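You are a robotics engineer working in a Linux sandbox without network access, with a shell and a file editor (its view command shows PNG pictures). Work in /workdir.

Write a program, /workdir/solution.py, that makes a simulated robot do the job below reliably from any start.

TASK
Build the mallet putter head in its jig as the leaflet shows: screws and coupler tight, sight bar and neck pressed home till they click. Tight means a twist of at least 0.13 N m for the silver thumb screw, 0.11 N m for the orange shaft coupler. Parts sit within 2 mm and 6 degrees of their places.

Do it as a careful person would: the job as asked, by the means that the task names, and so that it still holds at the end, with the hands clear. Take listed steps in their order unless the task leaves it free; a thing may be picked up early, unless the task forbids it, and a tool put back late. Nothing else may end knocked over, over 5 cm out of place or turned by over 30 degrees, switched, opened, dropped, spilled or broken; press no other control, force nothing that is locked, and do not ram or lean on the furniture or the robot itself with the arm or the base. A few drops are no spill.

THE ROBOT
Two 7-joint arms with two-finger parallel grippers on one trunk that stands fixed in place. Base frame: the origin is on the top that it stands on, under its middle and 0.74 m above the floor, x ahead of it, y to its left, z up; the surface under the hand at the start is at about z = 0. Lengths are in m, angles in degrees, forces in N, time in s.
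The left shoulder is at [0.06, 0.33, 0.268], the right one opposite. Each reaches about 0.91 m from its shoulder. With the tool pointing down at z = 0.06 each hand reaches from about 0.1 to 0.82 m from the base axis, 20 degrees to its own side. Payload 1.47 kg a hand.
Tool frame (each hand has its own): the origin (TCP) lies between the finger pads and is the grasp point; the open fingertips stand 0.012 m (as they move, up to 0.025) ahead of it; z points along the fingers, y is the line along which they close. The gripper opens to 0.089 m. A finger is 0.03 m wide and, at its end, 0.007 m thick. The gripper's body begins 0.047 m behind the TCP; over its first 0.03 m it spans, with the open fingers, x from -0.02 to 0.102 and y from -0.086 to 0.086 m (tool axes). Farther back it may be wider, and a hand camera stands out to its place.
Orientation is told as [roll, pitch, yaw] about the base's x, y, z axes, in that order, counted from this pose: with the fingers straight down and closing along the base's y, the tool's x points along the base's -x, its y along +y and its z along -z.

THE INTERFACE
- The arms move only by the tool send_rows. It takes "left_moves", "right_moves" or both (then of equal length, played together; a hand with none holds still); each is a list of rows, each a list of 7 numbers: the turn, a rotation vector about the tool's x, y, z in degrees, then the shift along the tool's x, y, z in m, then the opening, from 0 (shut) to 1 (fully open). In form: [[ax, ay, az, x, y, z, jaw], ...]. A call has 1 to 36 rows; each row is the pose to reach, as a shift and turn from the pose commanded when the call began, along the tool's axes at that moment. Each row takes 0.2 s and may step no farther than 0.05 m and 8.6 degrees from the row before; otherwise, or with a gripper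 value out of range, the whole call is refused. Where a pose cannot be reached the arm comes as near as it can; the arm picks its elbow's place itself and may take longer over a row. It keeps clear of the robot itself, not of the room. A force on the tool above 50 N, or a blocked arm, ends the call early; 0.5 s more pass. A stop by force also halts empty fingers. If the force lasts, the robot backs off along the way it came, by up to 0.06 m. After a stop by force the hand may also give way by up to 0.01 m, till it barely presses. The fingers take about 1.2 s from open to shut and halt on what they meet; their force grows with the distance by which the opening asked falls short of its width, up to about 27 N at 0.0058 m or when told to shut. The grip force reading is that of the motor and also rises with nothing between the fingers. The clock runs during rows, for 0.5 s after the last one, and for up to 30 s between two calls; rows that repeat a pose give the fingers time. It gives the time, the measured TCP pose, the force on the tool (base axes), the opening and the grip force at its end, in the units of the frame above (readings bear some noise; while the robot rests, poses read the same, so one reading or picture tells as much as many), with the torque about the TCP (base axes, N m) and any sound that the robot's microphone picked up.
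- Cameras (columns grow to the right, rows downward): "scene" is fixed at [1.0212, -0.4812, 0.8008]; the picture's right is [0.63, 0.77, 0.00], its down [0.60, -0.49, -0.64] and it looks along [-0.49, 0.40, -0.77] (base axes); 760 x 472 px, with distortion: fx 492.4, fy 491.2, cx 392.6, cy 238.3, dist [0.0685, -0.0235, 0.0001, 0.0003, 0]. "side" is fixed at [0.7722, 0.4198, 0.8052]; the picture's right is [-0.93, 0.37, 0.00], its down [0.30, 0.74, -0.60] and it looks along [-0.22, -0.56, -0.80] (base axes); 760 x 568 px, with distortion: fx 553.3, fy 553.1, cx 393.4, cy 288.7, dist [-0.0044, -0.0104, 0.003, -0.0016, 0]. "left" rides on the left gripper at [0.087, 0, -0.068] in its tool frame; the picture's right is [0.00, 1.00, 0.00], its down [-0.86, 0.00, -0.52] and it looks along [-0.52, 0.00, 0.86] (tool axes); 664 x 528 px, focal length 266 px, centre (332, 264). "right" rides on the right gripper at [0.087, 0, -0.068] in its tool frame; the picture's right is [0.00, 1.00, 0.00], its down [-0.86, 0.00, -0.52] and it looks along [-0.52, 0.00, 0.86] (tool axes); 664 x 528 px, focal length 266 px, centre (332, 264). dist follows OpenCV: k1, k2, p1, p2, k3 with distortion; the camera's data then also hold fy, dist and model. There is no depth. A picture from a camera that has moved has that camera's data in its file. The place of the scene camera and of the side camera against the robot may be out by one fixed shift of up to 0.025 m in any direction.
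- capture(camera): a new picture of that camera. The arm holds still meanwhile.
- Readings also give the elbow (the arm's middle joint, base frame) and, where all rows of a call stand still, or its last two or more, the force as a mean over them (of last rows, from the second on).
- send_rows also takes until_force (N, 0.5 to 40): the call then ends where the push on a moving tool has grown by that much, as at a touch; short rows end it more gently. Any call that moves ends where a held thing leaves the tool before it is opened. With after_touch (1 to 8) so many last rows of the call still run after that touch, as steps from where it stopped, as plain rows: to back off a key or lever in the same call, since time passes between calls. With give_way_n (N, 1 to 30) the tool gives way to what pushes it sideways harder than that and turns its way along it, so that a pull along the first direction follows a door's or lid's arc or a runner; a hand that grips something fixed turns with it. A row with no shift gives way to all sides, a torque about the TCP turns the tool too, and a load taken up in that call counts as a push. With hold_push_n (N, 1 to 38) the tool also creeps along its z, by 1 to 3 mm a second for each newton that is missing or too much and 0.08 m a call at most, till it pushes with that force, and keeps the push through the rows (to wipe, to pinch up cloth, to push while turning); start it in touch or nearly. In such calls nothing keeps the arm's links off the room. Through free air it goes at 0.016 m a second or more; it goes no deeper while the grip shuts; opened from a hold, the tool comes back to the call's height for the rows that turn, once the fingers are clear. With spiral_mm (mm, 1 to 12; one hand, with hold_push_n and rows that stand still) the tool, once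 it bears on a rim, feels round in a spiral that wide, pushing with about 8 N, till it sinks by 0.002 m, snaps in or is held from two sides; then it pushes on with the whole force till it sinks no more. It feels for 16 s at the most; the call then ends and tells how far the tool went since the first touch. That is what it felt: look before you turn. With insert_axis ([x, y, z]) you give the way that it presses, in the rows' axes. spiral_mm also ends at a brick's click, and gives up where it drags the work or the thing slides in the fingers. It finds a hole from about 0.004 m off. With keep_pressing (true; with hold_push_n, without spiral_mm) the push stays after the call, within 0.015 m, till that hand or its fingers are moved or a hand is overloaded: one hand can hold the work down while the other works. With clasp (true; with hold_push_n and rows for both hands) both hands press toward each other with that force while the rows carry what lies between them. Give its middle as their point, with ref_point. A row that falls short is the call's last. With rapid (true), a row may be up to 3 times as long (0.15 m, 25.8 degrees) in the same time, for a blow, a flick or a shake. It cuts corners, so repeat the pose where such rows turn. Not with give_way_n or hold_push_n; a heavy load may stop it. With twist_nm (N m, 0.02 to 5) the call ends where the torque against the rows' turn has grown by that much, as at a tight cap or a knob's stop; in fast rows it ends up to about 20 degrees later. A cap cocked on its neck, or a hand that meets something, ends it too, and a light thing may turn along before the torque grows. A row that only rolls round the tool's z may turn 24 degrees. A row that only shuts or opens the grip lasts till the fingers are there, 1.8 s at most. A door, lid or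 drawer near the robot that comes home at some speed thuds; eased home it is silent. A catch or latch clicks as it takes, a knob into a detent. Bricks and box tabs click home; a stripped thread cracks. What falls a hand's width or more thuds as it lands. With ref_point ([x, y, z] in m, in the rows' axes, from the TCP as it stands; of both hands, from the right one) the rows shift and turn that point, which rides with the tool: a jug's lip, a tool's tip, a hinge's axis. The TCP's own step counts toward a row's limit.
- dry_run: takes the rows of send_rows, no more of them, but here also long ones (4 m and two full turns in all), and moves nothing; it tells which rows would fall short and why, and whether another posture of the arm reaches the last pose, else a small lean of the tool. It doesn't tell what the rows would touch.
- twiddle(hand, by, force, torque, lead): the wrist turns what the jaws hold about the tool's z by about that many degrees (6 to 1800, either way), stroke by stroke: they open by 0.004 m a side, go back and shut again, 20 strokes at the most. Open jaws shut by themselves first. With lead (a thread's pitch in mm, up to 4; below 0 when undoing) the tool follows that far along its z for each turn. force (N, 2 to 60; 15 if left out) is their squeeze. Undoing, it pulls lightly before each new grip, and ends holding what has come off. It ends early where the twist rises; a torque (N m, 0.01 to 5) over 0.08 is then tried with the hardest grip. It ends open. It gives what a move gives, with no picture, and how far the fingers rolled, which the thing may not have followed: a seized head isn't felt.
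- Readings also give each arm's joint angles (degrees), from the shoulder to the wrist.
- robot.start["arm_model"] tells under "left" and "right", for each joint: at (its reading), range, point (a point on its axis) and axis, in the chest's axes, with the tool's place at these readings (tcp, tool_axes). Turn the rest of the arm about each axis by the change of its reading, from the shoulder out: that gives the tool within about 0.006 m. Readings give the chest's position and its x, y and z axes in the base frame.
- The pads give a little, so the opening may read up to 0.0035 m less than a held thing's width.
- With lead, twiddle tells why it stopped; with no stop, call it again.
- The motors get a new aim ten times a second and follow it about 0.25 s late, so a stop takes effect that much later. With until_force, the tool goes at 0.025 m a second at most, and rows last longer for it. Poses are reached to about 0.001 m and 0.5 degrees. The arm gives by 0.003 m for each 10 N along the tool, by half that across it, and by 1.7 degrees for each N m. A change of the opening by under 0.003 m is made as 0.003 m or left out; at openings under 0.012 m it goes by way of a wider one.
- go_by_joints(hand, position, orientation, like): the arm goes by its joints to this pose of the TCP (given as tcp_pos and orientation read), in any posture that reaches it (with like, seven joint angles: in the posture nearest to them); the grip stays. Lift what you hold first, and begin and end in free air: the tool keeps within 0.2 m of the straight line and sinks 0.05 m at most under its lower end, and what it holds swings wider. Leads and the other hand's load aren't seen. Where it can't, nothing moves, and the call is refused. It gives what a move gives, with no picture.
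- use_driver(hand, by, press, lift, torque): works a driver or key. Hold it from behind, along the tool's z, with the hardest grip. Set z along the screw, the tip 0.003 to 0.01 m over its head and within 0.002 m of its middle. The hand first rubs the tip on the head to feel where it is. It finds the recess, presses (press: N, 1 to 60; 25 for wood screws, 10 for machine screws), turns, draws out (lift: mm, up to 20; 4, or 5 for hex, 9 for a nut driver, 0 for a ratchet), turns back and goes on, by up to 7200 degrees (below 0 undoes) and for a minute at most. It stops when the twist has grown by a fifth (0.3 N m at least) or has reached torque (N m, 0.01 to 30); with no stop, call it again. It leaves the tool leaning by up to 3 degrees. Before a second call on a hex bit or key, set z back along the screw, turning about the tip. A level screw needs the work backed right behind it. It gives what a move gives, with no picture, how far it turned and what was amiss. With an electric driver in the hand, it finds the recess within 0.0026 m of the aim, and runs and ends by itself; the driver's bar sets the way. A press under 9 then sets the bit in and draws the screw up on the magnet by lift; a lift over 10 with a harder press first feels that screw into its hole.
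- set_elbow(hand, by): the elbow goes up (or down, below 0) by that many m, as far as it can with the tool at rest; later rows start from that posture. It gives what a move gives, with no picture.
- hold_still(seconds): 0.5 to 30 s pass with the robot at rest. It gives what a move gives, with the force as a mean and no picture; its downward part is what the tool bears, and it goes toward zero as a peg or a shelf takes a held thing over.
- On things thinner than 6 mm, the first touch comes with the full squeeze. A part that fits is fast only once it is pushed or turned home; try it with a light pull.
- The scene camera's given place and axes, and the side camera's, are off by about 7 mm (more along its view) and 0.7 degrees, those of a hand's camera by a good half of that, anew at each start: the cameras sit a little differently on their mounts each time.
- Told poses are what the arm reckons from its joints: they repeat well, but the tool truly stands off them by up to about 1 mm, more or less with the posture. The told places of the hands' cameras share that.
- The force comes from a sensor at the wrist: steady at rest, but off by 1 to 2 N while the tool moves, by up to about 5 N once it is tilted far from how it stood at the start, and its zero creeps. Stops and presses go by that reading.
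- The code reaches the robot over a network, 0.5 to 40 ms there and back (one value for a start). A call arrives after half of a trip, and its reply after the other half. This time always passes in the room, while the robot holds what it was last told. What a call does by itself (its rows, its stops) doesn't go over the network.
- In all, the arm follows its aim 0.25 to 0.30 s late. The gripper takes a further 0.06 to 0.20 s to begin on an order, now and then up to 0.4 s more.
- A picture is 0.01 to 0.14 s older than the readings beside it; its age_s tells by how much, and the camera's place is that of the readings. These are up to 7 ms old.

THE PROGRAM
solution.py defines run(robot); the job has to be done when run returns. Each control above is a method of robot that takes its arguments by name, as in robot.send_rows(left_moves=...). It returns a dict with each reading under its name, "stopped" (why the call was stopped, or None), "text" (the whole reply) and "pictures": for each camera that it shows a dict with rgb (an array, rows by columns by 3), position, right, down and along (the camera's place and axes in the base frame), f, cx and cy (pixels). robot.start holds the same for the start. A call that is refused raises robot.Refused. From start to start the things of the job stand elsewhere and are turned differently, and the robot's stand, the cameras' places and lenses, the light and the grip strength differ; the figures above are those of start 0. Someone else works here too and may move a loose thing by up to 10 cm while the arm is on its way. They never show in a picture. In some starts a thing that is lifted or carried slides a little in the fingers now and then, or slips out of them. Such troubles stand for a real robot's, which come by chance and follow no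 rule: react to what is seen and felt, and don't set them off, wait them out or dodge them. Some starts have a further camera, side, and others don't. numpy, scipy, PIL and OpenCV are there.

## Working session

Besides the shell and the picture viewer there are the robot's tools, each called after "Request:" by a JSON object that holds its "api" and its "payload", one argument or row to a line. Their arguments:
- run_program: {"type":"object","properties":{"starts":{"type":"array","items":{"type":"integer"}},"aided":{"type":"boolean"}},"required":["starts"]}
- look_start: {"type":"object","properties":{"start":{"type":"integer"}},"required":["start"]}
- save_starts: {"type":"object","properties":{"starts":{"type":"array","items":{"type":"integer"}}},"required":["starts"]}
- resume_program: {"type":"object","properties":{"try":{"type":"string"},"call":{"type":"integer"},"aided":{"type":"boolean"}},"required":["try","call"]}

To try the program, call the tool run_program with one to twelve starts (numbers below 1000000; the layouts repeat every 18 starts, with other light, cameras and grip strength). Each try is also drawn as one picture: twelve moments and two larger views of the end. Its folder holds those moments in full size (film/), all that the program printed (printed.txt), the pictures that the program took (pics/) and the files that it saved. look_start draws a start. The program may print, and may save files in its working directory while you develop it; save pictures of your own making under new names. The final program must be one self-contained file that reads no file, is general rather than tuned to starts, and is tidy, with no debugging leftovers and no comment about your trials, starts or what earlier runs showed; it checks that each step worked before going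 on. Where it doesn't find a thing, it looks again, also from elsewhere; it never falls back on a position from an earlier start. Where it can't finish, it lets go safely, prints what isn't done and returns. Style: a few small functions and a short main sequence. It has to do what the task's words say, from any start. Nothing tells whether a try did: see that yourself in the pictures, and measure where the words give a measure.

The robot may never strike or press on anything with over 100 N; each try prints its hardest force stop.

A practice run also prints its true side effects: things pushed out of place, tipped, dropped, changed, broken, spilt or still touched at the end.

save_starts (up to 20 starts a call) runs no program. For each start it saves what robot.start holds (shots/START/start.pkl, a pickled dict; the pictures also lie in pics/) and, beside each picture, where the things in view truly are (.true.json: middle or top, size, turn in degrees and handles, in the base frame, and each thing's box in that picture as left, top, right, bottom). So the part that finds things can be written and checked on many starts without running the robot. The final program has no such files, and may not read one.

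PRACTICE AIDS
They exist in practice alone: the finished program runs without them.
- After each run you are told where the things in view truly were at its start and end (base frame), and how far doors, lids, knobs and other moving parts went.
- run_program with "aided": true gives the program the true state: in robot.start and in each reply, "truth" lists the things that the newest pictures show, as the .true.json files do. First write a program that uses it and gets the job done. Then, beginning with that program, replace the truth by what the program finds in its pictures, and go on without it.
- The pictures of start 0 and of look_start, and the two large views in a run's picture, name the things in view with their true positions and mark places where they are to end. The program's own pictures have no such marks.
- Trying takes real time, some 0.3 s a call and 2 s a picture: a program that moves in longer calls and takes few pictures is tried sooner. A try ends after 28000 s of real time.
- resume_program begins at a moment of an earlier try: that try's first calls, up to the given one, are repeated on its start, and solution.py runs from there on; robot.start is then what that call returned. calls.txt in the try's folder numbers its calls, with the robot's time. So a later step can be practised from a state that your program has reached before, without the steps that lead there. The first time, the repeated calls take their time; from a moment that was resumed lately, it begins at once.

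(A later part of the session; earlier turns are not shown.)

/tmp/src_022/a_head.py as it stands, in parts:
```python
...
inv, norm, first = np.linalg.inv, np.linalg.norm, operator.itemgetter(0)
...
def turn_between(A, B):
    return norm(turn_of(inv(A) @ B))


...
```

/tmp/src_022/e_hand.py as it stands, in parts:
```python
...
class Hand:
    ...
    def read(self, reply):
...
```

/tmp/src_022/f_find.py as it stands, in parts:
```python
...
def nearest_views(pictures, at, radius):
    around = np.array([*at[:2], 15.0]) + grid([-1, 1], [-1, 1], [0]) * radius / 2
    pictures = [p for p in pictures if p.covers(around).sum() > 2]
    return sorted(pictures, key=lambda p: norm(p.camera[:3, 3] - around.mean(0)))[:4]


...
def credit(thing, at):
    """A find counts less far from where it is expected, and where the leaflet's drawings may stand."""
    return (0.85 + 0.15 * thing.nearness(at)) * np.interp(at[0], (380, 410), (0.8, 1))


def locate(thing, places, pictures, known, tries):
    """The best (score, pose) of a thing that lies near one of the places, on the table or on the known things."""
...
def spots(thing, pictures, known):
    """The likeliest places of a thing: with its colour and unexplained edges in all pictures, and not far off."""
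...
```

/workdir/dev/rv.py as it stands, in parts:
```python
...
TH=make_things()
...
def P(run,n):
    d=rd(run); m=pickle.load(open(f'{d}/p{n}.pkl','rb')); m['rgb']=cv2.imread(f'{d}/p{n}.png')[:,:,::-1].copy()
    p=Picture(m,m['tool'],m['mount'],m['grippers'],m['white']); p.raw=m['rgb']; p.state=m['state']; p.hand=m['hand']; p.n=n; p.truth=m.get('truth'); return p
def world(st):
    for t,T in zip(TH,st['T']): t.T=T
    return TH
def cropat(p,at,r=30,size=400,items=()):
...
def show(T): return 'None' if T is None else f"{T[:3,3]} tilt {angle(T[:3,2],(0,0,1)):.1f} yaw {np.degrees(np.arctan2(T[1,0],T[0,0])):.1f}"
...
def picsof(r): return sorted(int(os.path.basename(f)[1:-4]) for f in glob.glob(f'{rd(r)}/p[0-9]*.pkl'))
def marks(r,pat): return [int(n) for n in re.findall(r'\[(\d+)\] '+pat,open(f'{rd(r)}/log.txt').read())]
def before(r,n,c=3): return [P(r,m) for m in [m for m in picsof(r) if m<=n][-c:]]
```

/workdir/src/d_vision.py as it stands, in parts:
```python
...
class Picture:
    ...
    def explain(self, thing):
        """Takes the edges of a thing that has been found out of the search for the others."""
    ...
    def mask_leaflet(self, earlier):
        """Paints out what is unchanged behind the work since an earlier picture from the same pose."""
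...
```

```bash
cd /workdir; cat src/f_find.py src/g_grip.py
```

```text
# -------------------------------------------------------------------------------------------------------- finding

def grid(*axes):
    return np.stack(np.meshgrid(*axes, indexing='ij'), -1).reshape(-1, len(axes))


def span(half, step):
    return np.arange(-(half // step), half // step + 1) * step


def nudged(T, centre, x):
    """The pose shifted by x[:3] and turned by x[3:] about a point of its own, along the base's axes."""
    turn = pose(turn=x[3:6]) @ T
    return placed(turn, moved(T, centre) + x[:3] - turn[:3, :3] @ centre)


def refine(shape, T, pictures, others=(), spread=(3, 3, 3, 8, 8, 8), reaches=(6, 4, 3, 2, 1.5)):
    """The pose near T at which the shape fits the pictures best, and how well each of its edge samples is found."""
    views = [(p, inv(p.camera)) for p in pictures]
    x, found = adjust(lambda x: [(p, shape, C @ U, others) for U in [nudged(T, shape.centre, x)] for p, C in views],
                      spread, reaches)
    return nudged(T, shape.centre, x), np.concatenate(found)


def share(found):
    return found.sum() / (len(found) + 10)


def inside(things, points):
    return np.any([points[..., 2] < -1] + [k.shape.holds(moved(inv(k.T), points)) for k in things], 0)


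def guesses(shape, rest, at, offsets, pictures, known):
    """The two best (score, pose) of a shape that rests in this way with its lowest point at an offset from at."""
    rest = placed(rest, -rest[:3, :3] @ shape.centre)
    height = -moved(rest, shape.corners)[:, 2].min()
    rest[2, 3] += height
    poses = np.array([pose(at, (0, 0, yaw)) @ rest for yaw in np.arange(0, 360, max(170 / shape.radius, 2))])
    scores = np.mean([p.match(shape, poses, offsets) for p in pictures], 0)
    scores[:, inside(known, offsets + at + (0, 0, 0.7 * height))] = 0
    best = scores.max(1)
    peaks = np.flatnonzero((best >= np.roll(best, 1)) & (best >= np.roll(best, -1)))
    return [(best[k], pose(offsets[scores[k].argmax()]) @ poses[k]) for k in peaks[np.argsort(-best[peaks])][:2]]


def nearest_views(pictures, at, radius):
    around = np.array([*at[:2], 15.0]) + grid([-1, 1], [-1, 1], [0]) * radius / 2
    pictures = [p for p in pictures if p.covers(around).sum() > 2]
    return sorted(pictures, key=lambda p: norm(p.camera[:3, 3] - around.mean(0)))[:4]


def plausible(thing, T, pictures, known):
    """About 1 if the thing at this pose has its colour in the pictures and is not sunk into anything, else less."""
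    skin = moved(T, thing.shape.skin[::len(thing.shape.skin) // 200 + 1])
    inner = 0.7 * skin + 0.3 * moved(T, thing.shape.centre)
    colour = np.mean([p.likeness(thing.look, p.colours(inner[None])) for p in pictures])
    sunk = inside(known, skin[:, None] + 3 * np.array([X, Y, 1.5 * Z, -X, -Y, -Z])).all(1).mean()
    shared = (inside(known, inner) & thing.shape.holds(moved(inv(T), inner))).mean()
    return 1.2 * colour ** 0.4 * np.exp(-12 * sunk) * (1 - shared)


def fit(thing, T, pictures, known, **options):
    """Refines a thing's pose T. Returns (score, pose); a score of 1 counts as a find."""
    T, found = refine(thing.shape, T, pictures, [(k.shape, k.T) for k in known], **options)
    edges = found.sum() / (0.7 * len(found) + 0.1 * len(pictures) * (~thing.shape.smooth).sum())
    return edges * plausible(thing, T, pictures, known) / thing.look.enough, T


def credit(thing, at):
    """A find counts less far from where it is expected, and where the leaflet's drawings may stand."""
    return (0.85 + 0.15 * thing.nearness(at)) * np.interp(at[0], (380, 410), (0.8, 1))


def locate(thing, places, pictures, known, tries):
    """The best (score, pose) of a thing that lies near one of the places, on the table or on the known things."""
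    shape, starts = thing.shape, []
    ground = np.vstack([np.zeros(3)] + [k.skin for k in known])
    around = span(8, 2) if shape.radius < 20 else span(12, 2) if shape.radius < 90 else span(36, 3)
    for at in places:
        views = nearest_views(pictures, at, shape.radius)
        top = ground[norm(ground[:, :2] - at[:2], axis=1) < 15, 2].max(initial=0) if thing.holds else 0
        offsets = grid(around, around, np.arange(0, min(top, 54) + 3, 4.5))
        for rest in thing.rests if len(views) > 1 else ():
            starts += [(score * plausible(thing, T, views, known), T, views)
                       for score, T in guesses(shape, rest, (*at[:2], 0), offsets, views, known)]
    fits = [fit(thing, T, views, known, reaches=(6, 6, 4, 4, 3, 2, 1.5))
            for _, T, views in sorted(starts, key=first, reverse=True)[:tries]]
    return max(((score * credit(thing, T[:3, 3]), T) for score, T in fits), key=first, default=(0, None))


def spots(thing, pictures, known):
    """The likeliest places of a thing: with its colour and unexplained edges in all pictures, and not far off."""
    votes = views = 0
    for p in pictures:
        vote = p.likeness(thing.look, p.rgb)
        if norm(thing.look.colour[:2]) < 0.2:
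            vote *= cv2.GaussianBlur(cv2.subtract(p.edge_maps.max(0), 20), (0, 0), 1.5) / 100
        pixels, seen = p.table
        votes, views = votes + seen * np.log(sample(cv2.GaussianBlur(vote, (0, 0), 3), pixels) + 0.05), views + seen
    votes = np.exp((votes - 3) / (views + 1)).reshape(TABLE.shape[:3]) - 0.05
    votes[inside(known, TABLE)] = 0
    votes = cv2.GaussianBlur(votes.max(2), (0, 0), thing.shape.radius / 14, borderType=cv2.BORDER_CONSTANT)
    places = TABLE[:, :, 0]
    votes *= thing.nearness(places)
    while votes.max() > 0.003:
        at = places.reshape(-1, 3)[votes.argmax(), :2]
        votes[norm(places[..., :2] - at, axis=2) < max(18, thing.shape.radius / 2.5 - 10)] = 0
        yield at


def find(thing, pictures, known):
    """The best (score, pose) of a thing anywhere in the pictures."""
    places, best = spots(thing, pictures, known), (0, None)
    for count in (3, 5, 8, 12, 12):
        if best[0] < 1.15:
            best = max(best, locate(thing, itertools.islice(places, count), pictures, known, 6), key=first)
    if best[0]:
        best = max(best, locate(thing, [moved(best[1], thing.shape.centre)], pictures, known, 12), key=first)
    return best


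def cut_corners(T, picture):
    """How much is missing from the two corners at the lower edge of a strip that lies flat with the pose T."""
    insets = (-1.5, -1.5), (2.5, 2.5), (0.45, 2.5), (2.5, 0.45), (0.45, 0.45)
    corners = moved(T, np.array([[(2.5 * np.sign(T[2, 0]), end * (29 - y), z) for y, z in insets] for end in (-1, 1)]))
    for points in corners:
        if picture.covers(points).all():
            outside, within, *edge = picture.colours(points[None])[0]
            a, b, corner = np.clip((edge - outside) @ (within - outside) / (norm(within - outside) ** 2 + 100), 0, 1)
            yield a * b - corner


def seam_depth(T, picture):
    """How dark the groove is that runs along the underside of the insert, if that has the pose T."""
    points = grid(2.5 + span(1.7, 0.2), span(20, 2), [0]).reshape(-1, 21, 3)
    shade = np.log(picture.colours(moved(T, points)).mean((1, 2)) + 1)
    return (np.minimum(np.maximum.accumulate(shade), np.maximum.accumulate(shade[::-1])[::-1]) - shade).max()


def right_way_up(part, T, pictures, known):
    """Chooses between the two poses with the same outline: a strip's lower edge is the bevelled one."""
    upper, lower = sorted((T, T @ pose(part.shape.high * Z, (180, 0, 0))), key=lambda U: -U[2, 2])
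    if part.shape is BAR:
        return max((fit(part, U, pictures, known) for U in (upper, lower)), key=first)[1]
    if upper[2, 2] < 0.7:
        return max(upper, lower, key=lambda U: np.mean([0, *(c for p in pictures for c in cut_corners(U, p))]))
    return lower if part.shape is INSERT and np.median([seam_depth(lower, p) for p in pictures]) > 0.033 else upper


def in_fingers(part, T, views):
    """The best (score, pose) of a held part that may have slid from the pose T, all in the tool's frame.

    Edges that run from pad to pad tell most about a slide, and a small slide is likelier than a large one.
    """
    shape, fits = part.shape, []
    for x, z, tilt in grid((0, 3, -3), (0, 3, 6), (0, 15, -15)):
        start = nudged(T, shape.centre, np.array([x, 0, z, 0, tilt, 0]))
        U, _ = refine(shape, start, views, spread=(1.5, 1, 2, 1.5, 4, 1.5))
        found, total = 0, 6
        for view in views:
            index, pixels, normals = view.outline(shape, inv(view.camera) @ U)
            miss, clear = view.nearest_edges(pixels, normals, 1.5)
            weights = abs(shape.along[index] @ U[1, :3]) + 0.2
            found, total = found + clear * np.exp(-(miss / 0.9) ** 2) @ weights, total + weights.sum()
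        slide = (moved(U, shape.centre) - moved(T, shape.centre)) * (1.5, 1, 1)
        fits.append((found / total * (1 - 0.2 * min(np.hypot(norm(slide) / 4, turn_between(T, U) / 12), 1)), U))
    return max(fits, key=first)


def calibrate_by_fingers(picture):
    """The camera's true place on its hand, from the open fingers in one of its pictures."""
    picture.grippers, grippers = (), picture.grippers
    best = []
    for depth in span(16, 4):
        T = picture.tool @ pose(depth * MOUNT[:3, 2]) @ spin(x=90)
        offsets = grid(span(14, 1), span(14, 1), [0]) @ picture.camera[:3, :3].T
        scores = picture.match(FINGERS, T[None], offsets)[0]
        best.append((scores.max(), pose(offsets[scores.argmax()]) @ T))
    fits = [refine(FINGERS, T, [picture], spread=(3, 3, 3, 0.3, 0.3, 0.3))
            for _, T in sorted(best, key=lambda b: -b[0])[:3]]
    T, found = max(fits, key=lambda fit: share(fit[1]))
    picture.grippers = grippers
    return share(found), spin(x=90) @ inv(T) @ picture.camera


def calibrate_by_jig(mount, T, pictures):
    """Improves the camera's place on its hand, and the jig's pose T on the table, with pictures from all round."""
    T, bare = levelled(placed(T, (*T[:2, 3], 0))), [copy.copy(p) for p in pictures[::3]]
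    for picture in bare:
        picture.grippers = ()

    def sights(x):
        in_camera, jig = inv(mount @ pose(x[:3], x[3:6])), T @ pose(x[6:9], x[9:])
        return ([(p, JIG, in_camera @ inv(p.tool) @ jig, ()) for p in pictures]
                + [(p, FINGERS, in_camera @ spin(x=90), ()) for p in bare])

    x, _ = adjust(sights, (1, 1, 1, 0.3, 0.3, 0.3, 3, 3, 1.5, 0.02, 0.02, 1))
    return mount @ pose(x[:3], x[3:6]), T @ pose(x[6:9], x[9:])


# ------------------------------------------------------------------------------------------------ choosing a grip

# A grip's tool is the tool's pose in the part's frame; with a final grip the part can be put into its place.
Grip = collections.namedtuple('Grip', 'cost tool width opening final')
CORNERS = grid([0, 1], [0, 1], [0, 1])
BOX_EDGES = np.array([p for p in grid(*[np.linspace(0, 1, 9)] * 3) if (p % 1 == 0).sum() > 1])


def gap(boxes, tool, points):
    """How near the points come to the boxes of a gripper, up to 4 mm."""
    local = moved(inv(tool), points)
    local = local[(local[:, 2] < -42) | ((abs(local[:, 0]) < 21) & (local[:, 2] < 29))][:, None]
    off = np.maximum(np.maximum(boxes[:, 0] - local, local - boxes[:, 1]), 0)
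    return np.sqrt(np.einsum('ijk,ijk->ij', off, off).min(initial=16))


def edge_points(boxes):
    return (boxes[:, :1] + BOX_EDGES * (boxes[:, 1:] - boxes[:, :1])).reshape(-1, 3)


def lowest(boxes, tool):
    return moved(tool, boxes[:, CORNERS, [0, 1, 2]])[..., 2].min()


def rear(tool):
    """How far out the open gripper keeps, counted like the foot of a leaflet that leans back behind the work."""
    return (moved(tool, edge_points(gripper_boxes(OPEN))) @ (1, 0, 0.5)).min()


def room(boxes, tool, points, floor=0.0):
    """How near a gripper comes to the points and to the table."""
    low = lowest(boxes, tool)
    return min(low - floor + 0.5, gap(boxes, tool, points[points[:, 2] > low - 4])) if low > floor else 0


def surroundings(things, at):
    """The points of the things that a gripper at this place might touch."""
    points = np.vstack([np.zeros((0, 3))] + [thing.skin for thing in things])
    return points[(points[:, 2] > 1) & (norm(points[:, :2] - at[:2], axis=1) < 40 + 2 * points[:, 2])]


def awkward(hand, tool):
    """A cost for an arm's pose; the camera is to keep away from the leaflet behind the work."""
    return (abs(wrap(lean_and_yaw(tool)[1] - 180)) / 110) ** 4 if hand.can_reach(tool) else np.inf


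def down_of(axis):
    """The direction in a part's frame from which the tilt of fingers that close along this axis is counted."""
    return -X if axis[2] else -Z


@functools.cache
def grips(part, hold, tilt):
    """The grips on one of a part's holds with the fingers tilted by so much from the part's own 'down'."""
    axis, width, point = part.holds[hold]
    z, found = pose(turn=axis * tilt)[:3, :3] @ down_of(axis), []
    for flip, aside, depth in grid((1, -1), (0, 5, -5, 9, -9, 11, -11, 12.5, -12.5, 14, -14), (4.5, 3, 1.5, 0, -1.5)):
        tool = np.eye(4)
        tool[:3, :3] = np.c_[np.cross(axis * flip, z), axis * flip, z]
        tool[:3, 3] = point + tool[:3, :3] @ (aside, 0, depth - fingertip(width))
        skin = moved(inv(tool), part.shape.skin)
        if gap(gripper_boxes(width), AS_IS, skin[abs(skin[:, 1]) > width / 2 + 0.3]) > 0.8:
            final = hold == 0 and depth > 0 and (tilt == aside == 0 if part.torque else abs(tilt) < 30)
            slant = (tilt / 8) ** 2 if final else 3 + (((tilt + 45) % 90 - 45) / 18) ** 2
            cost = (aside / 7) ** 2 + (4.5 - depth) ** 2 / 2 + slant
            found += [Grip(cost + (8 - play) / 3, tool, width, max(width + play, 12.5), final) for play in (8, 5)]
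    return sorted(found, key=first)


def options(part):
    """(cost, the part's pose up to its symmetry, grip) for all grips from about above, the best first."""
    found = []
    for symmetry, (hold, (axis, _, _)) in itertools.product(part.symmetries, enumerate(part.holds)):
        T = part.T @ symmetry
        steepest = np.degrees(np.arctan2(-T[2, :3] @ np.cross(axis, down_of(axis)), -T[2, :3] @ down_of(axis)))
        for tilt in range(-174, 181, 6):
            lean = np.degrees(np.arccos(np.cos(np.radians(tilt - steepest)) * norm(np.cross(T[2, :3], axis)) * 0.9999))
            if lean < 32 and (tilt % 90 == 0 if axis[2] else tilt % 12 == 0 or (tilt + 6) % 90 < 13):
                found += [(grip.cost + (lean / 15) ** 2 + 5 * part.misses[grip.width], T, grip)
                          for grip in grips(part, hold, tilt)]
    return sorted(found, key=first)


@functools.cache
def second_grip(part, tool, width):
    """The cost of passing a part on, and the other hand's (symmetry, final grip), if there is one."""
    best, tool, giver = (np.inf, None), np.reshape(tool, (4, 4)), gripper_boxes(width + 8, width)
    takers = [grip for grip in grips(part, 0, 0) if grip.final and grip.cost < 3.1 and grip.opening > grip.width + 7]
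    taker = gripper_boxes(takers[0].opening, takers[0].width)
    giver_edges, taker_edges = edge_points(giver), edge_points(taker)
    for grip, symmetry in itertools.product(takers, [s for s in part.symmetries if abs(s[0, 0]) > 0.99]):
        between = inv(tool) @ symmetry @ grip.tool
        cost = grip.cost + 1 + between[2, 0] + 30 * max(between[2, 2], 0)
        if cost < best[0] and gap(giver, inv(between), taker_edges[:len(BOX_EDGES)]) > 0.9:
            space = min(gap(giver, inv(between), taker_edges), gap(taker, between, giver_edges))
            if space > 0.9:
                best = min(best, (cost + 2 * max(2 - space, 0), (symmetry, grip)), key=first)
    return best


def choose_grip(hand, part, things):
    """The best (cost, part's pose, grip, other hand's grip if it has to be turned over) for a part where it lies."""
    points, floor = surroundings(things, part.centre), min(part.skin[:, 2].min() - 0.25, 0)
    beside = points[points[:, 2] > part.skin[:, 2].min() + 3] - part.centre
    best, aside = (np.inf, None, None, None), 7 if norm(beside[:, :2], axis=1).min(initial=99) < 45 else 25
    for cost, T, grip in options(part):
        if cost > best[0]:
            break
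        space = room(gripper_boxes(grip.opening, grip.width), T @ grip.tool, points, floor)
        cost += 2 * max(3 - space, 0) ** 2 + awkward(hand, T @ grip.tool) if space > 0.9 else np.inf
        if cost < best[0]:
            passing, second = (0, None) if grip.final else second_grip(part, tuple(grip.tool.flat), grip.width)
            best = min(best, (cost + passing, T, grip, second), (cost + aside, T, grip, None), key=first)
    return best


def way_out(hand, part, things):
    """The level shift that best takes a part into the open, and within reach, without running it into anything."""
    points, skin = np.vstack([thing.skin[::17] for thing in things]), part.skin[::5] + 1.5 * Z

    def cost(way):
        end = part.centre + way
        blocked = inside(things, skin + np.linspace(0.1, 1, 10)[:, None, None] * way).mean()
        crowded = (norm((points - end)[:, :2], axis=1) < part.shape.radius + 20).sum() / 1000
        stretch = max(norm(hand.arm(upright(end, 0))) + 50 - hand.reach, 0) + max(430 - end[0], 0)
        return 100 * blocked + crowded + stretch / 40

    return min((45 * spin(z=a)[:3, 0] for a in range(0, 360, 15)), key=cost)
```

```bash
cd /workdir; cat dev/harness.py dev/drops.py dev/resume.sh dev/build.sh dev/rv.py; cat /tmp/s2.py; cat dev/ev.sh dev/lg.sh; diff -r src /tmp/src_022
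```

```text
# ---- dev harness
import pickle,time,os,traceback,sys
np.set_printoptions(precision=1,suppress=True,linewidth=200)
RESUME=None; UNTIL=None; LIMIT=3900; MAXFAIL=9; FAILS=[]
class Spy:
    def __init__(s,robot,n=0): s.r,s.start,s.n,s.log,s.t,s.Refused=robot,robot.start,n,open('log.txt','w',buffering=1),0,robot.Refused
    def __getattr__(s,name):
        def call(**k):
            if time.time()-T0>LIMIT or len(FAILS)>MAXFAIL: note('END by limit'); raise SystemExit('dev limit')
            try: r=getattr(s.r,name)(**k)
            except s.Refused as e:
                s.n+=1; print(f'  {s.n} REFUSED {name} {e}',file=s.log); raise
            s.n+=1; s.t=r.get('t',s.t); s.last=r
            if name!='capture':
                h=k.get('hand') or ('left' if 'left_moves' in k else 'right')
                opts={a:b for a,b in k.items() if not a.endswith('_moves') and a not in('hand','position','orientation','like','insert_axis')}
                extra=[l for l in r['text'].split('\n') if not l.startswith(('t:','left_','right_','chest','stops so far','left joints','right joints'))]
                print(f"  {s.n} t={s.t} {name} {h[0]} {opts or ''} p={np.array(r[h+'_tcp_pos'])*1e3} o={np.array(r[h+'_orientation'])} F={np.array(r[h+'_contact_force'])} M={r[h+'_torque']} w={r[h+'_grip_width']*1e3:.1f}/{r[h+'_grasp_force']} j={np.int32(r[h+'_joint angles'])}",*extra,r['stopped'] and name=='twiddle' and 'STOPPED='+r['stopped'] or '',file=s.log)
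            return r
        return call
SPY=None; META={}
def note(*a): print(f'[{SPY.n}]',*a,file=SPY.log)
def show(T): return 'None' if T is None else f"{T[:3,3]} tilt {angle(T[:3,2],(0,0,1)):.1f} yaw {np.degrees(np.arctan2(T[1,0],T[0,0])):.1f}"
def hook(owner,name,after=None,before=None,error=None):
    f=owner[name] if isinstance(owner,dict) else getattr(owner,name)
    def g(*a,**k):
        if before: before(*a,**k)
        try: r=f(*a,**k)
        except Exception as e:
            if error: error(e,*a,**k)
            raise
        if after: after(r,*a,**k)
        return r
    owner.__setitem__(name,g) if isinstance(owner,dict) else setattr(owner,name,g)
def caller(): 
    f=sys._getframe(3)
    while f.f_code.co_name.startswith('<') or f.f_code.co_name=='g': f=f.f_back
    return f.f_code.co_name
def on_look(p,h):
    p.n=SPY.n; raw=SPY.last['pictures'][h.name]
    cv2.imwrite(f'p{SPY.n}.png',raw['rgb'][:,:,::-1])
    META[SPY.n]=dict(hand=h.name,tool=p.tool,mount=p.mount,grippers=p.grippers,white=p.white,f=raw['f'],cx=raw['cx'],cy=raw['cy'],state=state(JOB),truth=SPY.last.get('truth'))
    pickle.dump(META[SPY.n],open(f'p{SPY.n}.pkl','wb'))
def state(job):
    ix=lambda p:None if p is None else job.things.index(p)
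    return dict(T=[t.T for t in job.things],flags=[{k:getattr(t,k) for k in('near','home','jammed','rests','tumbles','misses') if hasattr(t,k)} for t in job.things],hands=[dict(mount=h.mount,error=h.error,white=h.white,opening=h.opening,part=ix(h.part),grip=h.grip and tuple(h.grip),aim=h.aim) for h in job.hands])
def checkpoint(job,tag):
    pickle.dump(state(job),open(f'ck{SPY.n}.pkl','wb')); note('CHECKPOINT',tag,f't {SPY.t} real {time.time()-T0:.0f} cpu {time.process_time():.0f}')
def restore(job,f):
    s=pickle.load(open(f,'rb'))
    for t,T,fl in zip(job.things,s['T'],s['flags']): t.T=T; t.__dict__.update(fl)
    for h,d in zip(job.hands,s['hands']):
        h.__dict__.update(d); h.part=None if d['part'] is None else job.things[d['part']]; h.grip=d['grip'] and Grip(*d['grip']); h.read(h.reply); h.aim=d['aim']
def gdesc(g): return g and f"w{g.width:g}+{g.opening-g.width:g} tilt{angle(g.tool[:3,2],(0,0,-1)):.0f} at{g.tool[:3,3]} final={g.final}"
G=globals()
hook(Hand,'look',on_look)
hook(G,'find',lambda r,t,*a:note('find',t.name,f'{r[0]:.2f}',show(r[1])))
hook(G,'choose_grip',lambda r,h,p,t:note('grip',p.name,h.name,f'{r[0]:.1f}',gdesc(r[2]),'->',r[3] and gdesc(r[3][1])))
def on_refine(r,shape,T,*a,**k):
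    c=caller()
    if c not in('fit','calibrate_by_fingers','in_fingers'): note('refine in',c,f'share {share(r[1]):.2f} n={len(r[1])} moved',moved(r[0],shape.centre)-moved(T,shape.centre),turn_of(r[0]@inv(T)),show(r[0]))
hook(G,'refine',on_refine)
def on_locate(r,t,*a):
    if caller()!='find': note('locate',t.name,f'{r[0]:.2f}',show(r[1]),'moved',r[1] is not None and t.T is not None and moved(r[1],t.shape.centre)-t.centre)
hook(G,'locate',on_locate)
def on_fit(r,t,T,*a,**k):
    if caller()=='check': FITS.append(r)
FITS=[]
hook(G,'fit',on_fit)
def on_check(r,j,h,p,*a):
    if FITS:
        s,T=max(FITS,key=first); note('check',p.name,f'{s:.2f}',(inv(p.seat)@T)[:3,3],turn_of(inv(p.seat)@T),'home',p.home); FITS.clear()
hook(Job,'check',on_check,error=on_check)
hook(G,'right_way_up',lambda r,*a:note('way up',show(r)))
hook(G,'in_fingers',lambda r,p,T,v:note('in_fingers',p.name,f'{r[0]:.2f} slid',moved(r[1],p.shape.centre)-moved(T,p.shape.centre),turn_of(r[1]@inv(T))))
hook(Hand,'wrench',lambda r,h,t:note(f'wrench {t:.3f}',r))
hook(Job,'line_up',lambda r,j,h:note('tool',r[0][:3,3],'short',r[1]))
hook(Job,'press_down',lambda r,j,h,p:note('pressed',p.name,'top at',(p.seat[2,3]+p.shape.high[2]+fingertip(0)).round(1)))
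def on_placed(r,j,p):
    checkpoint(j,'placed '+p.name)
    if p.name==UNTIL: raise SystemExit('until')
hook(Job,'assemble',on_placed)
hook(Job,'set_up',lambda r,j:checkpoint(j,'setup'))
hook(Job,'pick_up',lambda r,j,p:checkpoint(j,'picked '+p.name))
hook(Job,'fetch',lambda r,j,p:checkpoint(j,'fetched '+p.name))
hook(G,'calibrate_by_jig',lambda r,m,T,p:note('calibrated',(inv(m)@r[0])[:3,3],turn_of(inv(m)@r[0]).round(2).tolist(),show(r[1])))
hook(G,'way_out',lambda r,h,p,t:note('WAY OUT',r))
hook(Job,'put_aside',lambda r,j,h:note('PUT ASIDE'))
def on_fail(e,j,p):
    FAILS.append(e); note('FAILED',repr(e)); print(f'[{SPY.n}] t={SPY.t}',str(e)[:90])
    if not isinstance(e,j.troubles): traceback.print_exc(file=SPY.log)
hook(Job,'step',error=on_fail); hook(Job,'recover',lambda r,j,*a,**k:checkpoint(j,'recovered'),error=lambda e,j,**k:on_fail(e,j,None))
def on_job(r,job,robot):
    global JOB
    JOB=job
    if RESUME:
        restore(job,f'/workdir/runs/{RESUME[0]}/ck{RESUME[1]}.pkl'); job.set_up=lambda:None
        f=job.assemble; job.assemble=lambda p:None if p.home else f(p)
hook(Job,'__init__',on_job)
real_run=run
def run(robot):
    global SPY,T0
    T0=time.time(); SPY=Spy(robot,RESUME[1] if RESUME else 0)
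    try: real_run(SPY)
    except SystemExit as e: print(e)
    import resource; note('END',[p.name for p in JOB.parts if not p.home],f'real {time.time()-T0:.0f} rss',resource.getrusage(0).ru_maxrss//1024)


# ---- dev: practice drops
import random
LIMIT=4700; MAXFAIL=18; NDROP=5; DROPS={}
_move=Hand.move
def move(s,*goals,**k):
    r=_move(s,*goals,**k)
    if not DROPS:
        rnd=random.Random(str(SPY.start['left_tcp_pos'])+str(SPY.start['right_tcp_pos'])+str(int(SPY.start['pictures']['left']['rgb'].sum())))
        for p in rnd.sample(JOB.parts[:2]+JOB.parts[3:5]+JOB.parts[6:],NDROP): DROPS[p]=rnd.choice([1,2,2,3,3,4,4,5])
        note('DROPS',[(p.name,n) for p,n in DROPS.items()])
    if s.part in DROPS and not s.other.part and not set(k)-{'step','opening'}:
        DROPS[s.part]-=1
        if DROPS[s.part]==0:
            note('INJECT DROP',s.part.name,s.T[:3,3])
            _move(s,opening=s.width+10); _move(s,opening=0)
            note('STILL HELD')
    return r
Hand.move=move
#!/bin/bash
# resume.sh LIMIT run:call:until ... : dev build that resumes at whichever of these moments it is started from
cd /workdir; dev/build.sh dev/harness.py
python3 - "$@" <<'P'
import sys,re
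tab=[]
for a in sys.argv[2:]:
    run,call,until=a.split(':'); L=open(f'/workdir/runs/{run}/log.txt').read()
    t=float(re.search(rf'\[{call}\] CHECKPOINT .* t (\S+) real',L)[1]); tab.append((t,(run,int(call)),until))
s=open('solution.py').read()
s=s.replace('LIMIT=3900',f'LIMIT={sys.argv[1]}').replace("    global SPY,T0\n",f"    global SPY,T0,RESUME,UNTIL\n    _,RESUME,UNTIL=min({tab!r},key=lambda r:abs(r[0]-robot.start['t']))\n")
open('solution.py','w').write(s); print(tab)
P
#!/bin/bash
# usage: build.sh [dev/harness.py extra.py ...]   (no args = final build)
cd /workdir; cat src/[a-z]_*.py "$@" > solution.py
# run viewer helpers
exec(open('/workdir/dev/tk.py').read())
import os
TH=make_things()
def rd(run): return glob.glob(f'/workdir/runs/{run:03d}_*')[0] if isinstance(run,int) else '/workdir/runs/'+run
def P(run,n):
    d=rd(run); m=pickle.load(open(f'{d}/p{n}.pkl','rb')); m['rgb']=cv2.imread(f'{d}/p{n}.png')[:,:,::-1].copy()
    p=Picture(m,m['tool'],m['mount'],m['grippers'],m['white']); p.raw=m['rgb']; p.state=m['state']; p.hand=m['hand']; p.n=n; p.truth=m.get('truth'); return p
def world(st):
    for t,T in zip(TH,st['T']): t.T=T
    return TH
def cropat(p,at,r=30,size=400,items=()):
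    c=moved(inv(p.camera),np.array(at,float)); u=p.pixels(c); R=r*p.f/c[2]; s=size/(2*R)
    A=np.array([[s,0,size/2-s*u[0]],[0,s,size/2-s*u[1]]])
    im=cv2.warpAffine(p.raw[:,:,::-1],A,(size,size),flags=cv2.INTER_CUBIC)
    for it in items:
        idx,px,n=p.outline(it[0],inv(p.camera)@it[1],it[2] if len(it)>2 else ())
        for q in px@A[:,:2].T+A[:,2]: cv2.circle(im,tuple(np.int32(np.round(q*16))),14,(255,0,255),-1,cv2.LINE_AA,4)
    cv2.putText(im,str(p.n),(3,14),0,.5,(0,255,255),1)
    return im
def show(T): return 'None' if T is None else f"{T[:3,3]} tilt {angle(T[:3,2],(0,0,1)):.1f} yaw {np.degrees(np.arctan2(T[1,0],T[0,0])):.1f}"
import re
def picsof(r): return sorted(int(os.path.basename(f)[1:-4]) for f in glob.glob(f'{rd(r)}/p[0-9]*.pkl'))
def marks(r,pat): return [int(n) for n in re.findall(r'\[(\d+)\] '+pat,open(f'{rd(r)}/log.txt').read())]
def before(r,n,c=3): return [P(r,m) for m in [m for m in picsof(r) if m<=n][-c:]]
exec(open('/workdir/dev/rv.py').read())
import sys,time
credit=lambda thing,at:(0.85 + 0.15 * thing.nearness(at))
for a in sys.argv[1:]:
  r,ix,*ns=a.split(':'); n0=marks(r,'CHECKPOINT setup')[0]; olds=[P(r,n) for n in picsof(r) if n<=n0]
  for n in ns:
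    ps=before(r,int(n),7); st=ps[-1].state; world(st); t=TH[int(ix)]; fl=st['flags'][int(ix)]; t.near=fl['near']; t.rests=fl['rests']
    known=[k for k in TH if k.T is not None]; c=0
    for p,k in itertools.product(ps,known): p.explain(k)
    for p,o in itertools.product(ps,olds):
        if norm(p.tool-o.tool)<3: p.mask_leaflet(o); c+=1
    cv2.imwrite(f'/workdir/v/m{r[-2:]}_{n}.png',cv2.resize(np.hstack([ps[k].rgb[:,:,::-1] for k in (1,3,5)]),None,fx=.7,fy=.7))
    t0=time.time(); s,T=find(t,ps,known); print(r,n,c,t.name,f'{s:.2f} credit {credit(t,T[:3,3]):.2f}',show(T),f'{time.time()-t0:.0f}s',[p.n for p in ps if p.covers(T[None,:3,3])[0]],flush=True)
#!/bin/bash
# ev.sh run from to: only decisions and contact calls
/workdir/dev/lg.sh $1 $2 $3 ${4:-170} | grep -E "^\[|until_force|hold_push|stopped|leant|twiddle|REFUSED|F=\[[^]]*[ \[-]([3-9]|[1-9][0-9])\.[0-9]" | grep -v "CHECKPOINT\|refine in measure_base"
#!/bin/bash
# lg.sh run from to : compact log between call numbers
awk -v a=$2 -v b=$3 '{n=$1; gsub(/[\[\]]/,"",n); if(n+0>=a && n+0<=b) print}' /workdir/runs/$1/log.txt | grep -v 'refine in in_fingers' | sed -E 's/send_rows //; s/stops so far[^N]*N//; s/ M=\[[^]]*\]//; s/ j=\[[^]]*\]//; s/; the commanded pose.*//; s/STOPPED=.*//; s/ +/ /g; s/\(right hand\)|\(left hand\)//; s/.force.: 15, .lead.: 0.8//; s/the force on the tool changed by as much as was asked/FORCE/; s/0+2\}/}/' | cut -c1-${4:-230}
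diff -r src/d_vision.py /tmp/src_022/d_vision.py
4,5c4,5
< FAINT, BEHIND = 160, 385
< TABLE = np.stack(np.meshgrid(np.arange(260, 740, 4), np.arange(-660, 660, 4), (7, 16, 24, 50), indexing='ij'), -1)
---
> FAINT = 160
> TABLE = np.stack(np.meshgrid(np.arange(320, 740, 4), np.arange(-660, 660, 4), (7, 16, 24, 50), indexing='ij'), -1)
99,111d98
< 
<     def mask_leaflet(self, earlier):
<         """Paints out what is unchanged behind the work since an earlier picture from the same pose."""
<         lens = np.array([[self.f, 0, self.centre[0]], [0, self.f, self.centre[1]], [0, 0, 1]])
<         turn = lens @ self.camera[:3, :3].T @ earlier.camera[:3, :3] @ inv(lens)
<         old, near = cv2.warpPerspective(earlier.rgb, turn, tuple(self.size)), np.ones((5, 5))
<         old = cv2.convertScaleAbs(old, alpha=np.median(self.rgb / (old + 0.5)))
<         change = np.maximum(cv2.subtract(self.rgb, cv2.dilate(old, near)), cv2.subtract(cv2.erode(old, near), self.rgb))
<         same = cv2.dilate(cv2.blur(change.max(2), (3, 3)), np.ones((11, 11))) < 12
<         rays = np.insert(np.indices(self.size).T, 2, 1, axis=2) @ (self.camera[:3, :3] @ inv(lens)).T
<         behind = self.camera[0, 3] + rays[..., 0] * self.camera[2, 3] / np.maximum(-rays[..., 2], 0.01) < BEHIND
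<         self.edge_maps[:, same & behind] //= 3
<         self.rgb[same & behind] = 255, 0, 255
```

View /workdir/v/m56_383.png

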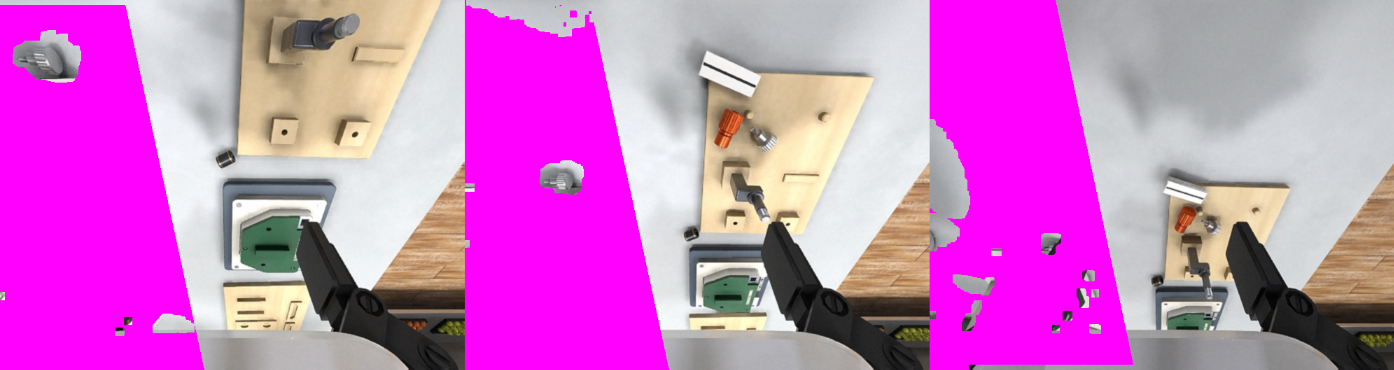

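View /workdir/v/m40_375.png

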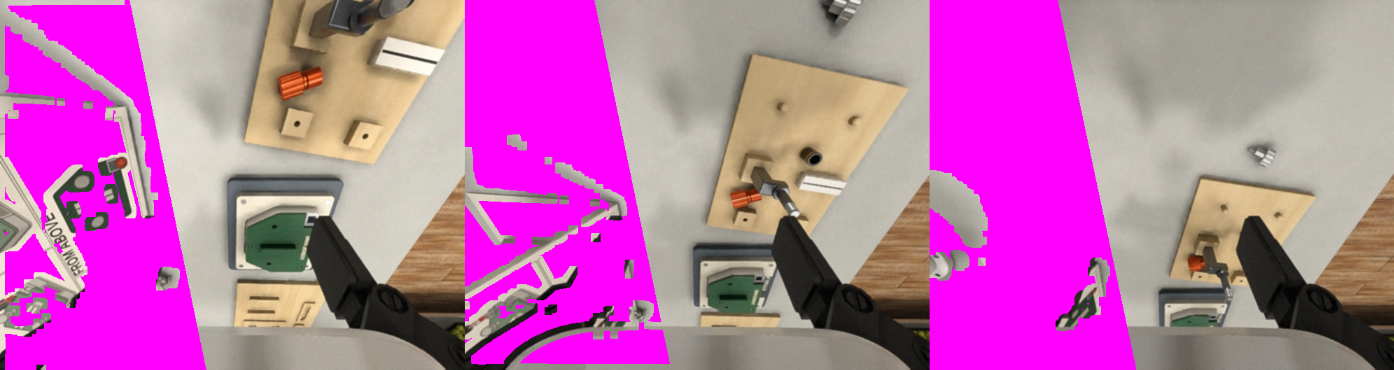

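```bash
cd /workdir
cat > /tmp/s3.py <<'E'
exec(open('/workdir/dev/rv.py').read())
import sys,time
for a in sys.argv[1:]:
  r,ix,x,y,*ns=a.split(':'); n0=marks(r,'CHECKPOINT setup')[0]; olds=[P(r,n) for n in picsof(r) if n<=n0]
  for n in ns:
    ps=before(r,int(n),7); st=ps[-1].state; world(st); t=TH[int(ix)]; fl=st['flags'][int(ix)]; t.near=fl['near']; t.rests=fl['rests']
    known=[k for k in TH if k.T is not None]; c=0
    for p,k in itertools.product(ps,known): p.explain(k)
    for p,o in itertools.product(ps,olds):
        if norm(p.tool-o.tool)<3: p.mask_leaflet(o); c+=1; print(p.n,o.n,np.abs(p.tool-o.tool)[:3,3].round(2),round(turn_between(p.tool,o.tool),2))
    print(r,n,'near',t.near)
    print([tuple(s) for s in itertools.islice(spots(t,ps,known),20)])
    t.near=None
    print([tuple(s) for s in itertools.islice(spots(t,ps,known),20)])
    at=np.array([float(x),float(y),10]); vs=nearest_views(ps,at,t.shape.radius); print([p.n for p in vs])
    for k in (2,3,4):
        s,T=locate(t,[at],vs[:k],known,8); print(k,round(s/credit(t,T[:3,3]),2),show(T))
    cv2.imwrite(f'/workdir/v/c{r[-2:]}_{n}.png',np.hstack([cropat(p,at,40,220) for p in ps]))
E
timeout 300 dev/par.sh /tmp/s3.py "022_start56:10:304:297:383" "018_start40:10:335:34:375" 2>&1 | sed 's/np.int64//g'; cat dev/par.sh; grep -n "find\|FAILED\|CHECKPOINT rec" runs/022_start56/log.txt | tail -30 | cut -c1-140
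```

```text
371 45 [0.4 0.7 0.2] 0.45
373 47 [0.3 0.7 0.3] 0.3
375 49 [0.2 0.6 0.2] 0.2
377 51 [0.1 0.1 0.5] 0.36
379 53 [0.2 0.  0.7] 0.28
381 55 [0.1 0.5 1.5] 0.3
383 57 [0.2 0.1 0.9] 0.25
022_start56 383 near [519.96 209.61 140.18]
[((460), (204)), ((480), (156)), ((588), (112)), ((588), (92)), ((576), (156)), ((472), (220)), ((532), (356)), ((532), (152)), ((556), (152)), ((548), (344)), ((584), (132)), ((544), (184)), ((480), (128)), ((588), (72)), ((508), (188)), ((476), (280)), ((564), (180)), ((464), (184)), ((512), (148)), ((472), (260))]
[((460), (204)), ((312), (296)), ((480), (156)), ((588), (112)), ((588), (92)), ((332), (300)), ((532), (356)), ((488), (424)), ((292), (296)), ((576), (156)), ((472), (220)), ((532), (152)), ((556), (152)), ((588), (72)), ((508), (424)), ((548), (344)), ((584), (132)), ((544), (184)), ((480), (128)), ((524), (412))]
[373, 377, 383]
2 1.61 [291.19 298.09  12.01] tilt 94.9 yaw -170.8
3 1.64 [291.94 298.21  13.2 ] tilt 95.7 yaw 179.4
4 1.64 [291.94 298.21  13.2 ] tilt 95.7 yaw 179.4
363 45 [0.3 0.  1.4] 0.32
365 47 [0.1 0.8 1.3] 0.33
367 49 [0.9 1.8 1.5] 0.17
369 51 [0.1 2.6 0.2] 0.57
371 53 [0.2 0.8 0.9] 0.24
373 55 [0.2 0.6 0.9] 0.22
375 57 [0.1 0.3 1. ] 0.14
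018_start40 375 near [530.87 139.57 184.72]
[((480), (204)), ((588), (156)), ((588), (136)), ((592), (176)), ((580), (204)), ((560), (204)), ((580), (84)), ((548), (236)), ((480), (176)), ((536), (208)), ((568), (232)), ((360), (184)), ((584), (116)), ((508), (236)), ((480), (88)), ((572), (184)), ((528), (232)), ((516), (212)), ((588), (232)), ((488), (228))]
[((364), (304)), ((480), (204)), ((364), (284)), ((360), (188)), ((588), (156)), ((588), (136)), ((368), (264)), ((592), (176)), ((580), (204)), ((580), (500)), ((380), (316)), ((376), (216)), ((264), (248)), ((268), (176)), ((364), (244)), ((268), (136)), ((384), (276)), ((384), (336)), ((384), (296)), ((732), (380))]
[363, 369]
2 1.06 [328.01  16.75   9.88] tilt 89.1 yaw 122.8
3 1.06 [328.01  16.75   9.88] tilt 89.1 yaw 122.8
4 1.06 [328.01  16.75   9.88] tilt 89.1 yaw 122.8
#!/bin/bash
# par.sh script "args1" "args2"
export OMP_NUM_THREADS=1 OPENBLAS_NUM_THREADS=1; cd /workdir
python3 $1 $2 > /tmp/a.txt 2>&1 & python3 $1 $3 > /tmp/b.txt 2>&1; wait; cat /tmp/a.txt /tmp/b.txt
392:[399] find thumb screw 1.10 [611.   79.3  15.2] tilt 83.4 yaw -72.5
404:[410] FAILED Failed('the fingers missed the thumb screw')
407:[412] CHECKPOINT recovered t 708.1 real 1463 cpu 231
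415:[426] find thumb screw 0.83 [552.2 143.4  24.4] tilt 36.1 yaw -133.7
423:[440] find thumb screw 0.86 [592.7 126.3  34.7] tilt 125.3 yaw -108.3
432:[455] find thumb screw 0.85 [470.9 154.3  37.8] tilt 124.7 yaw -63.6
441:[470] find thumb screw 0.88 [593.7 148.8  23.5] tilt 119.6 yaw -180.0
449:[484] find thumb screw 1.04 [601.9 115.9  33. ] tilt 115.0 yaw -150.1
455:[490] FAILED Failed('the thumb screw is no longer where it was')
458:[492] CHECKPOINT recovered t 933.0 real 1835 cpu 382
466:[506] find thumb screw 0.79 [593.2 114.4  35.2] tilt 147.7 yaw 43.0
474:[520] find thumb screw 1.05 [586.3  32.7  19.4] tilt 66.7 yaw 62.0
485:[530] FAILED Failed('the fingers missed the thumb screw')
488:[532] CHECKPOINT recovered t 1048.4 real 2059 cpu 474
496:[546] find thumb screw 0.93 [540.  168.4  26.4] tilt 65.2 yaw 138.3
504:[560] find thumb screw 0.84 [589.9  87.9  15.5] tilt 66.3 yaw 62.5
513:[575] find thumb screw 1.13 [611.6  69.3  20.2] tilt 82.4 yaw 110.0
520:[582] FAILED Failed('the thumb screw is no longer where it was')
523:[584] CHECKPOINT recovered t 1185.9 real 2277 cpu 561
531:[598] find thumb screw 0.76 [591.   95.7  35.3] tilt 176.7 yaw 96.5
539:[612] find thumb screw 0.95 [481.9  20.3  16.7] tilt 28.9 yaw 98.0
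548:[627] find thumb screw 0.90 [591.7  60.6  36.1] tilt 157.2 yaw 96.0
557:[642] find thumb screw 0.79 [588.8 118.9  16. ] tilt 31.3 yaw 177.4
565:[656] find thumb screw 0.97 [606.9  99.9  41.2] tilt 148.2 yaw -124.9
571:[662] FAILED Failed('the thumb screw is no longer where it was')
574:[664] CHECKPOINT recovered t 1411.1 real 2682 cpu 716
582:[678] find thumb screw 0.83 [568.4 101.1  28. ] tilt 101.7 yaw -178.6
590:[692] find thumb screw 0.85 [583.9 100.    8.6] tilt 35.9 yaw -83.4
599:[707] find thumb screw 0.95 [567.3  75.4  23.8] tilt 100.5 yaw -179.2
606:[714] FAILED Failed('the thumb screw is no longer where it was')
```

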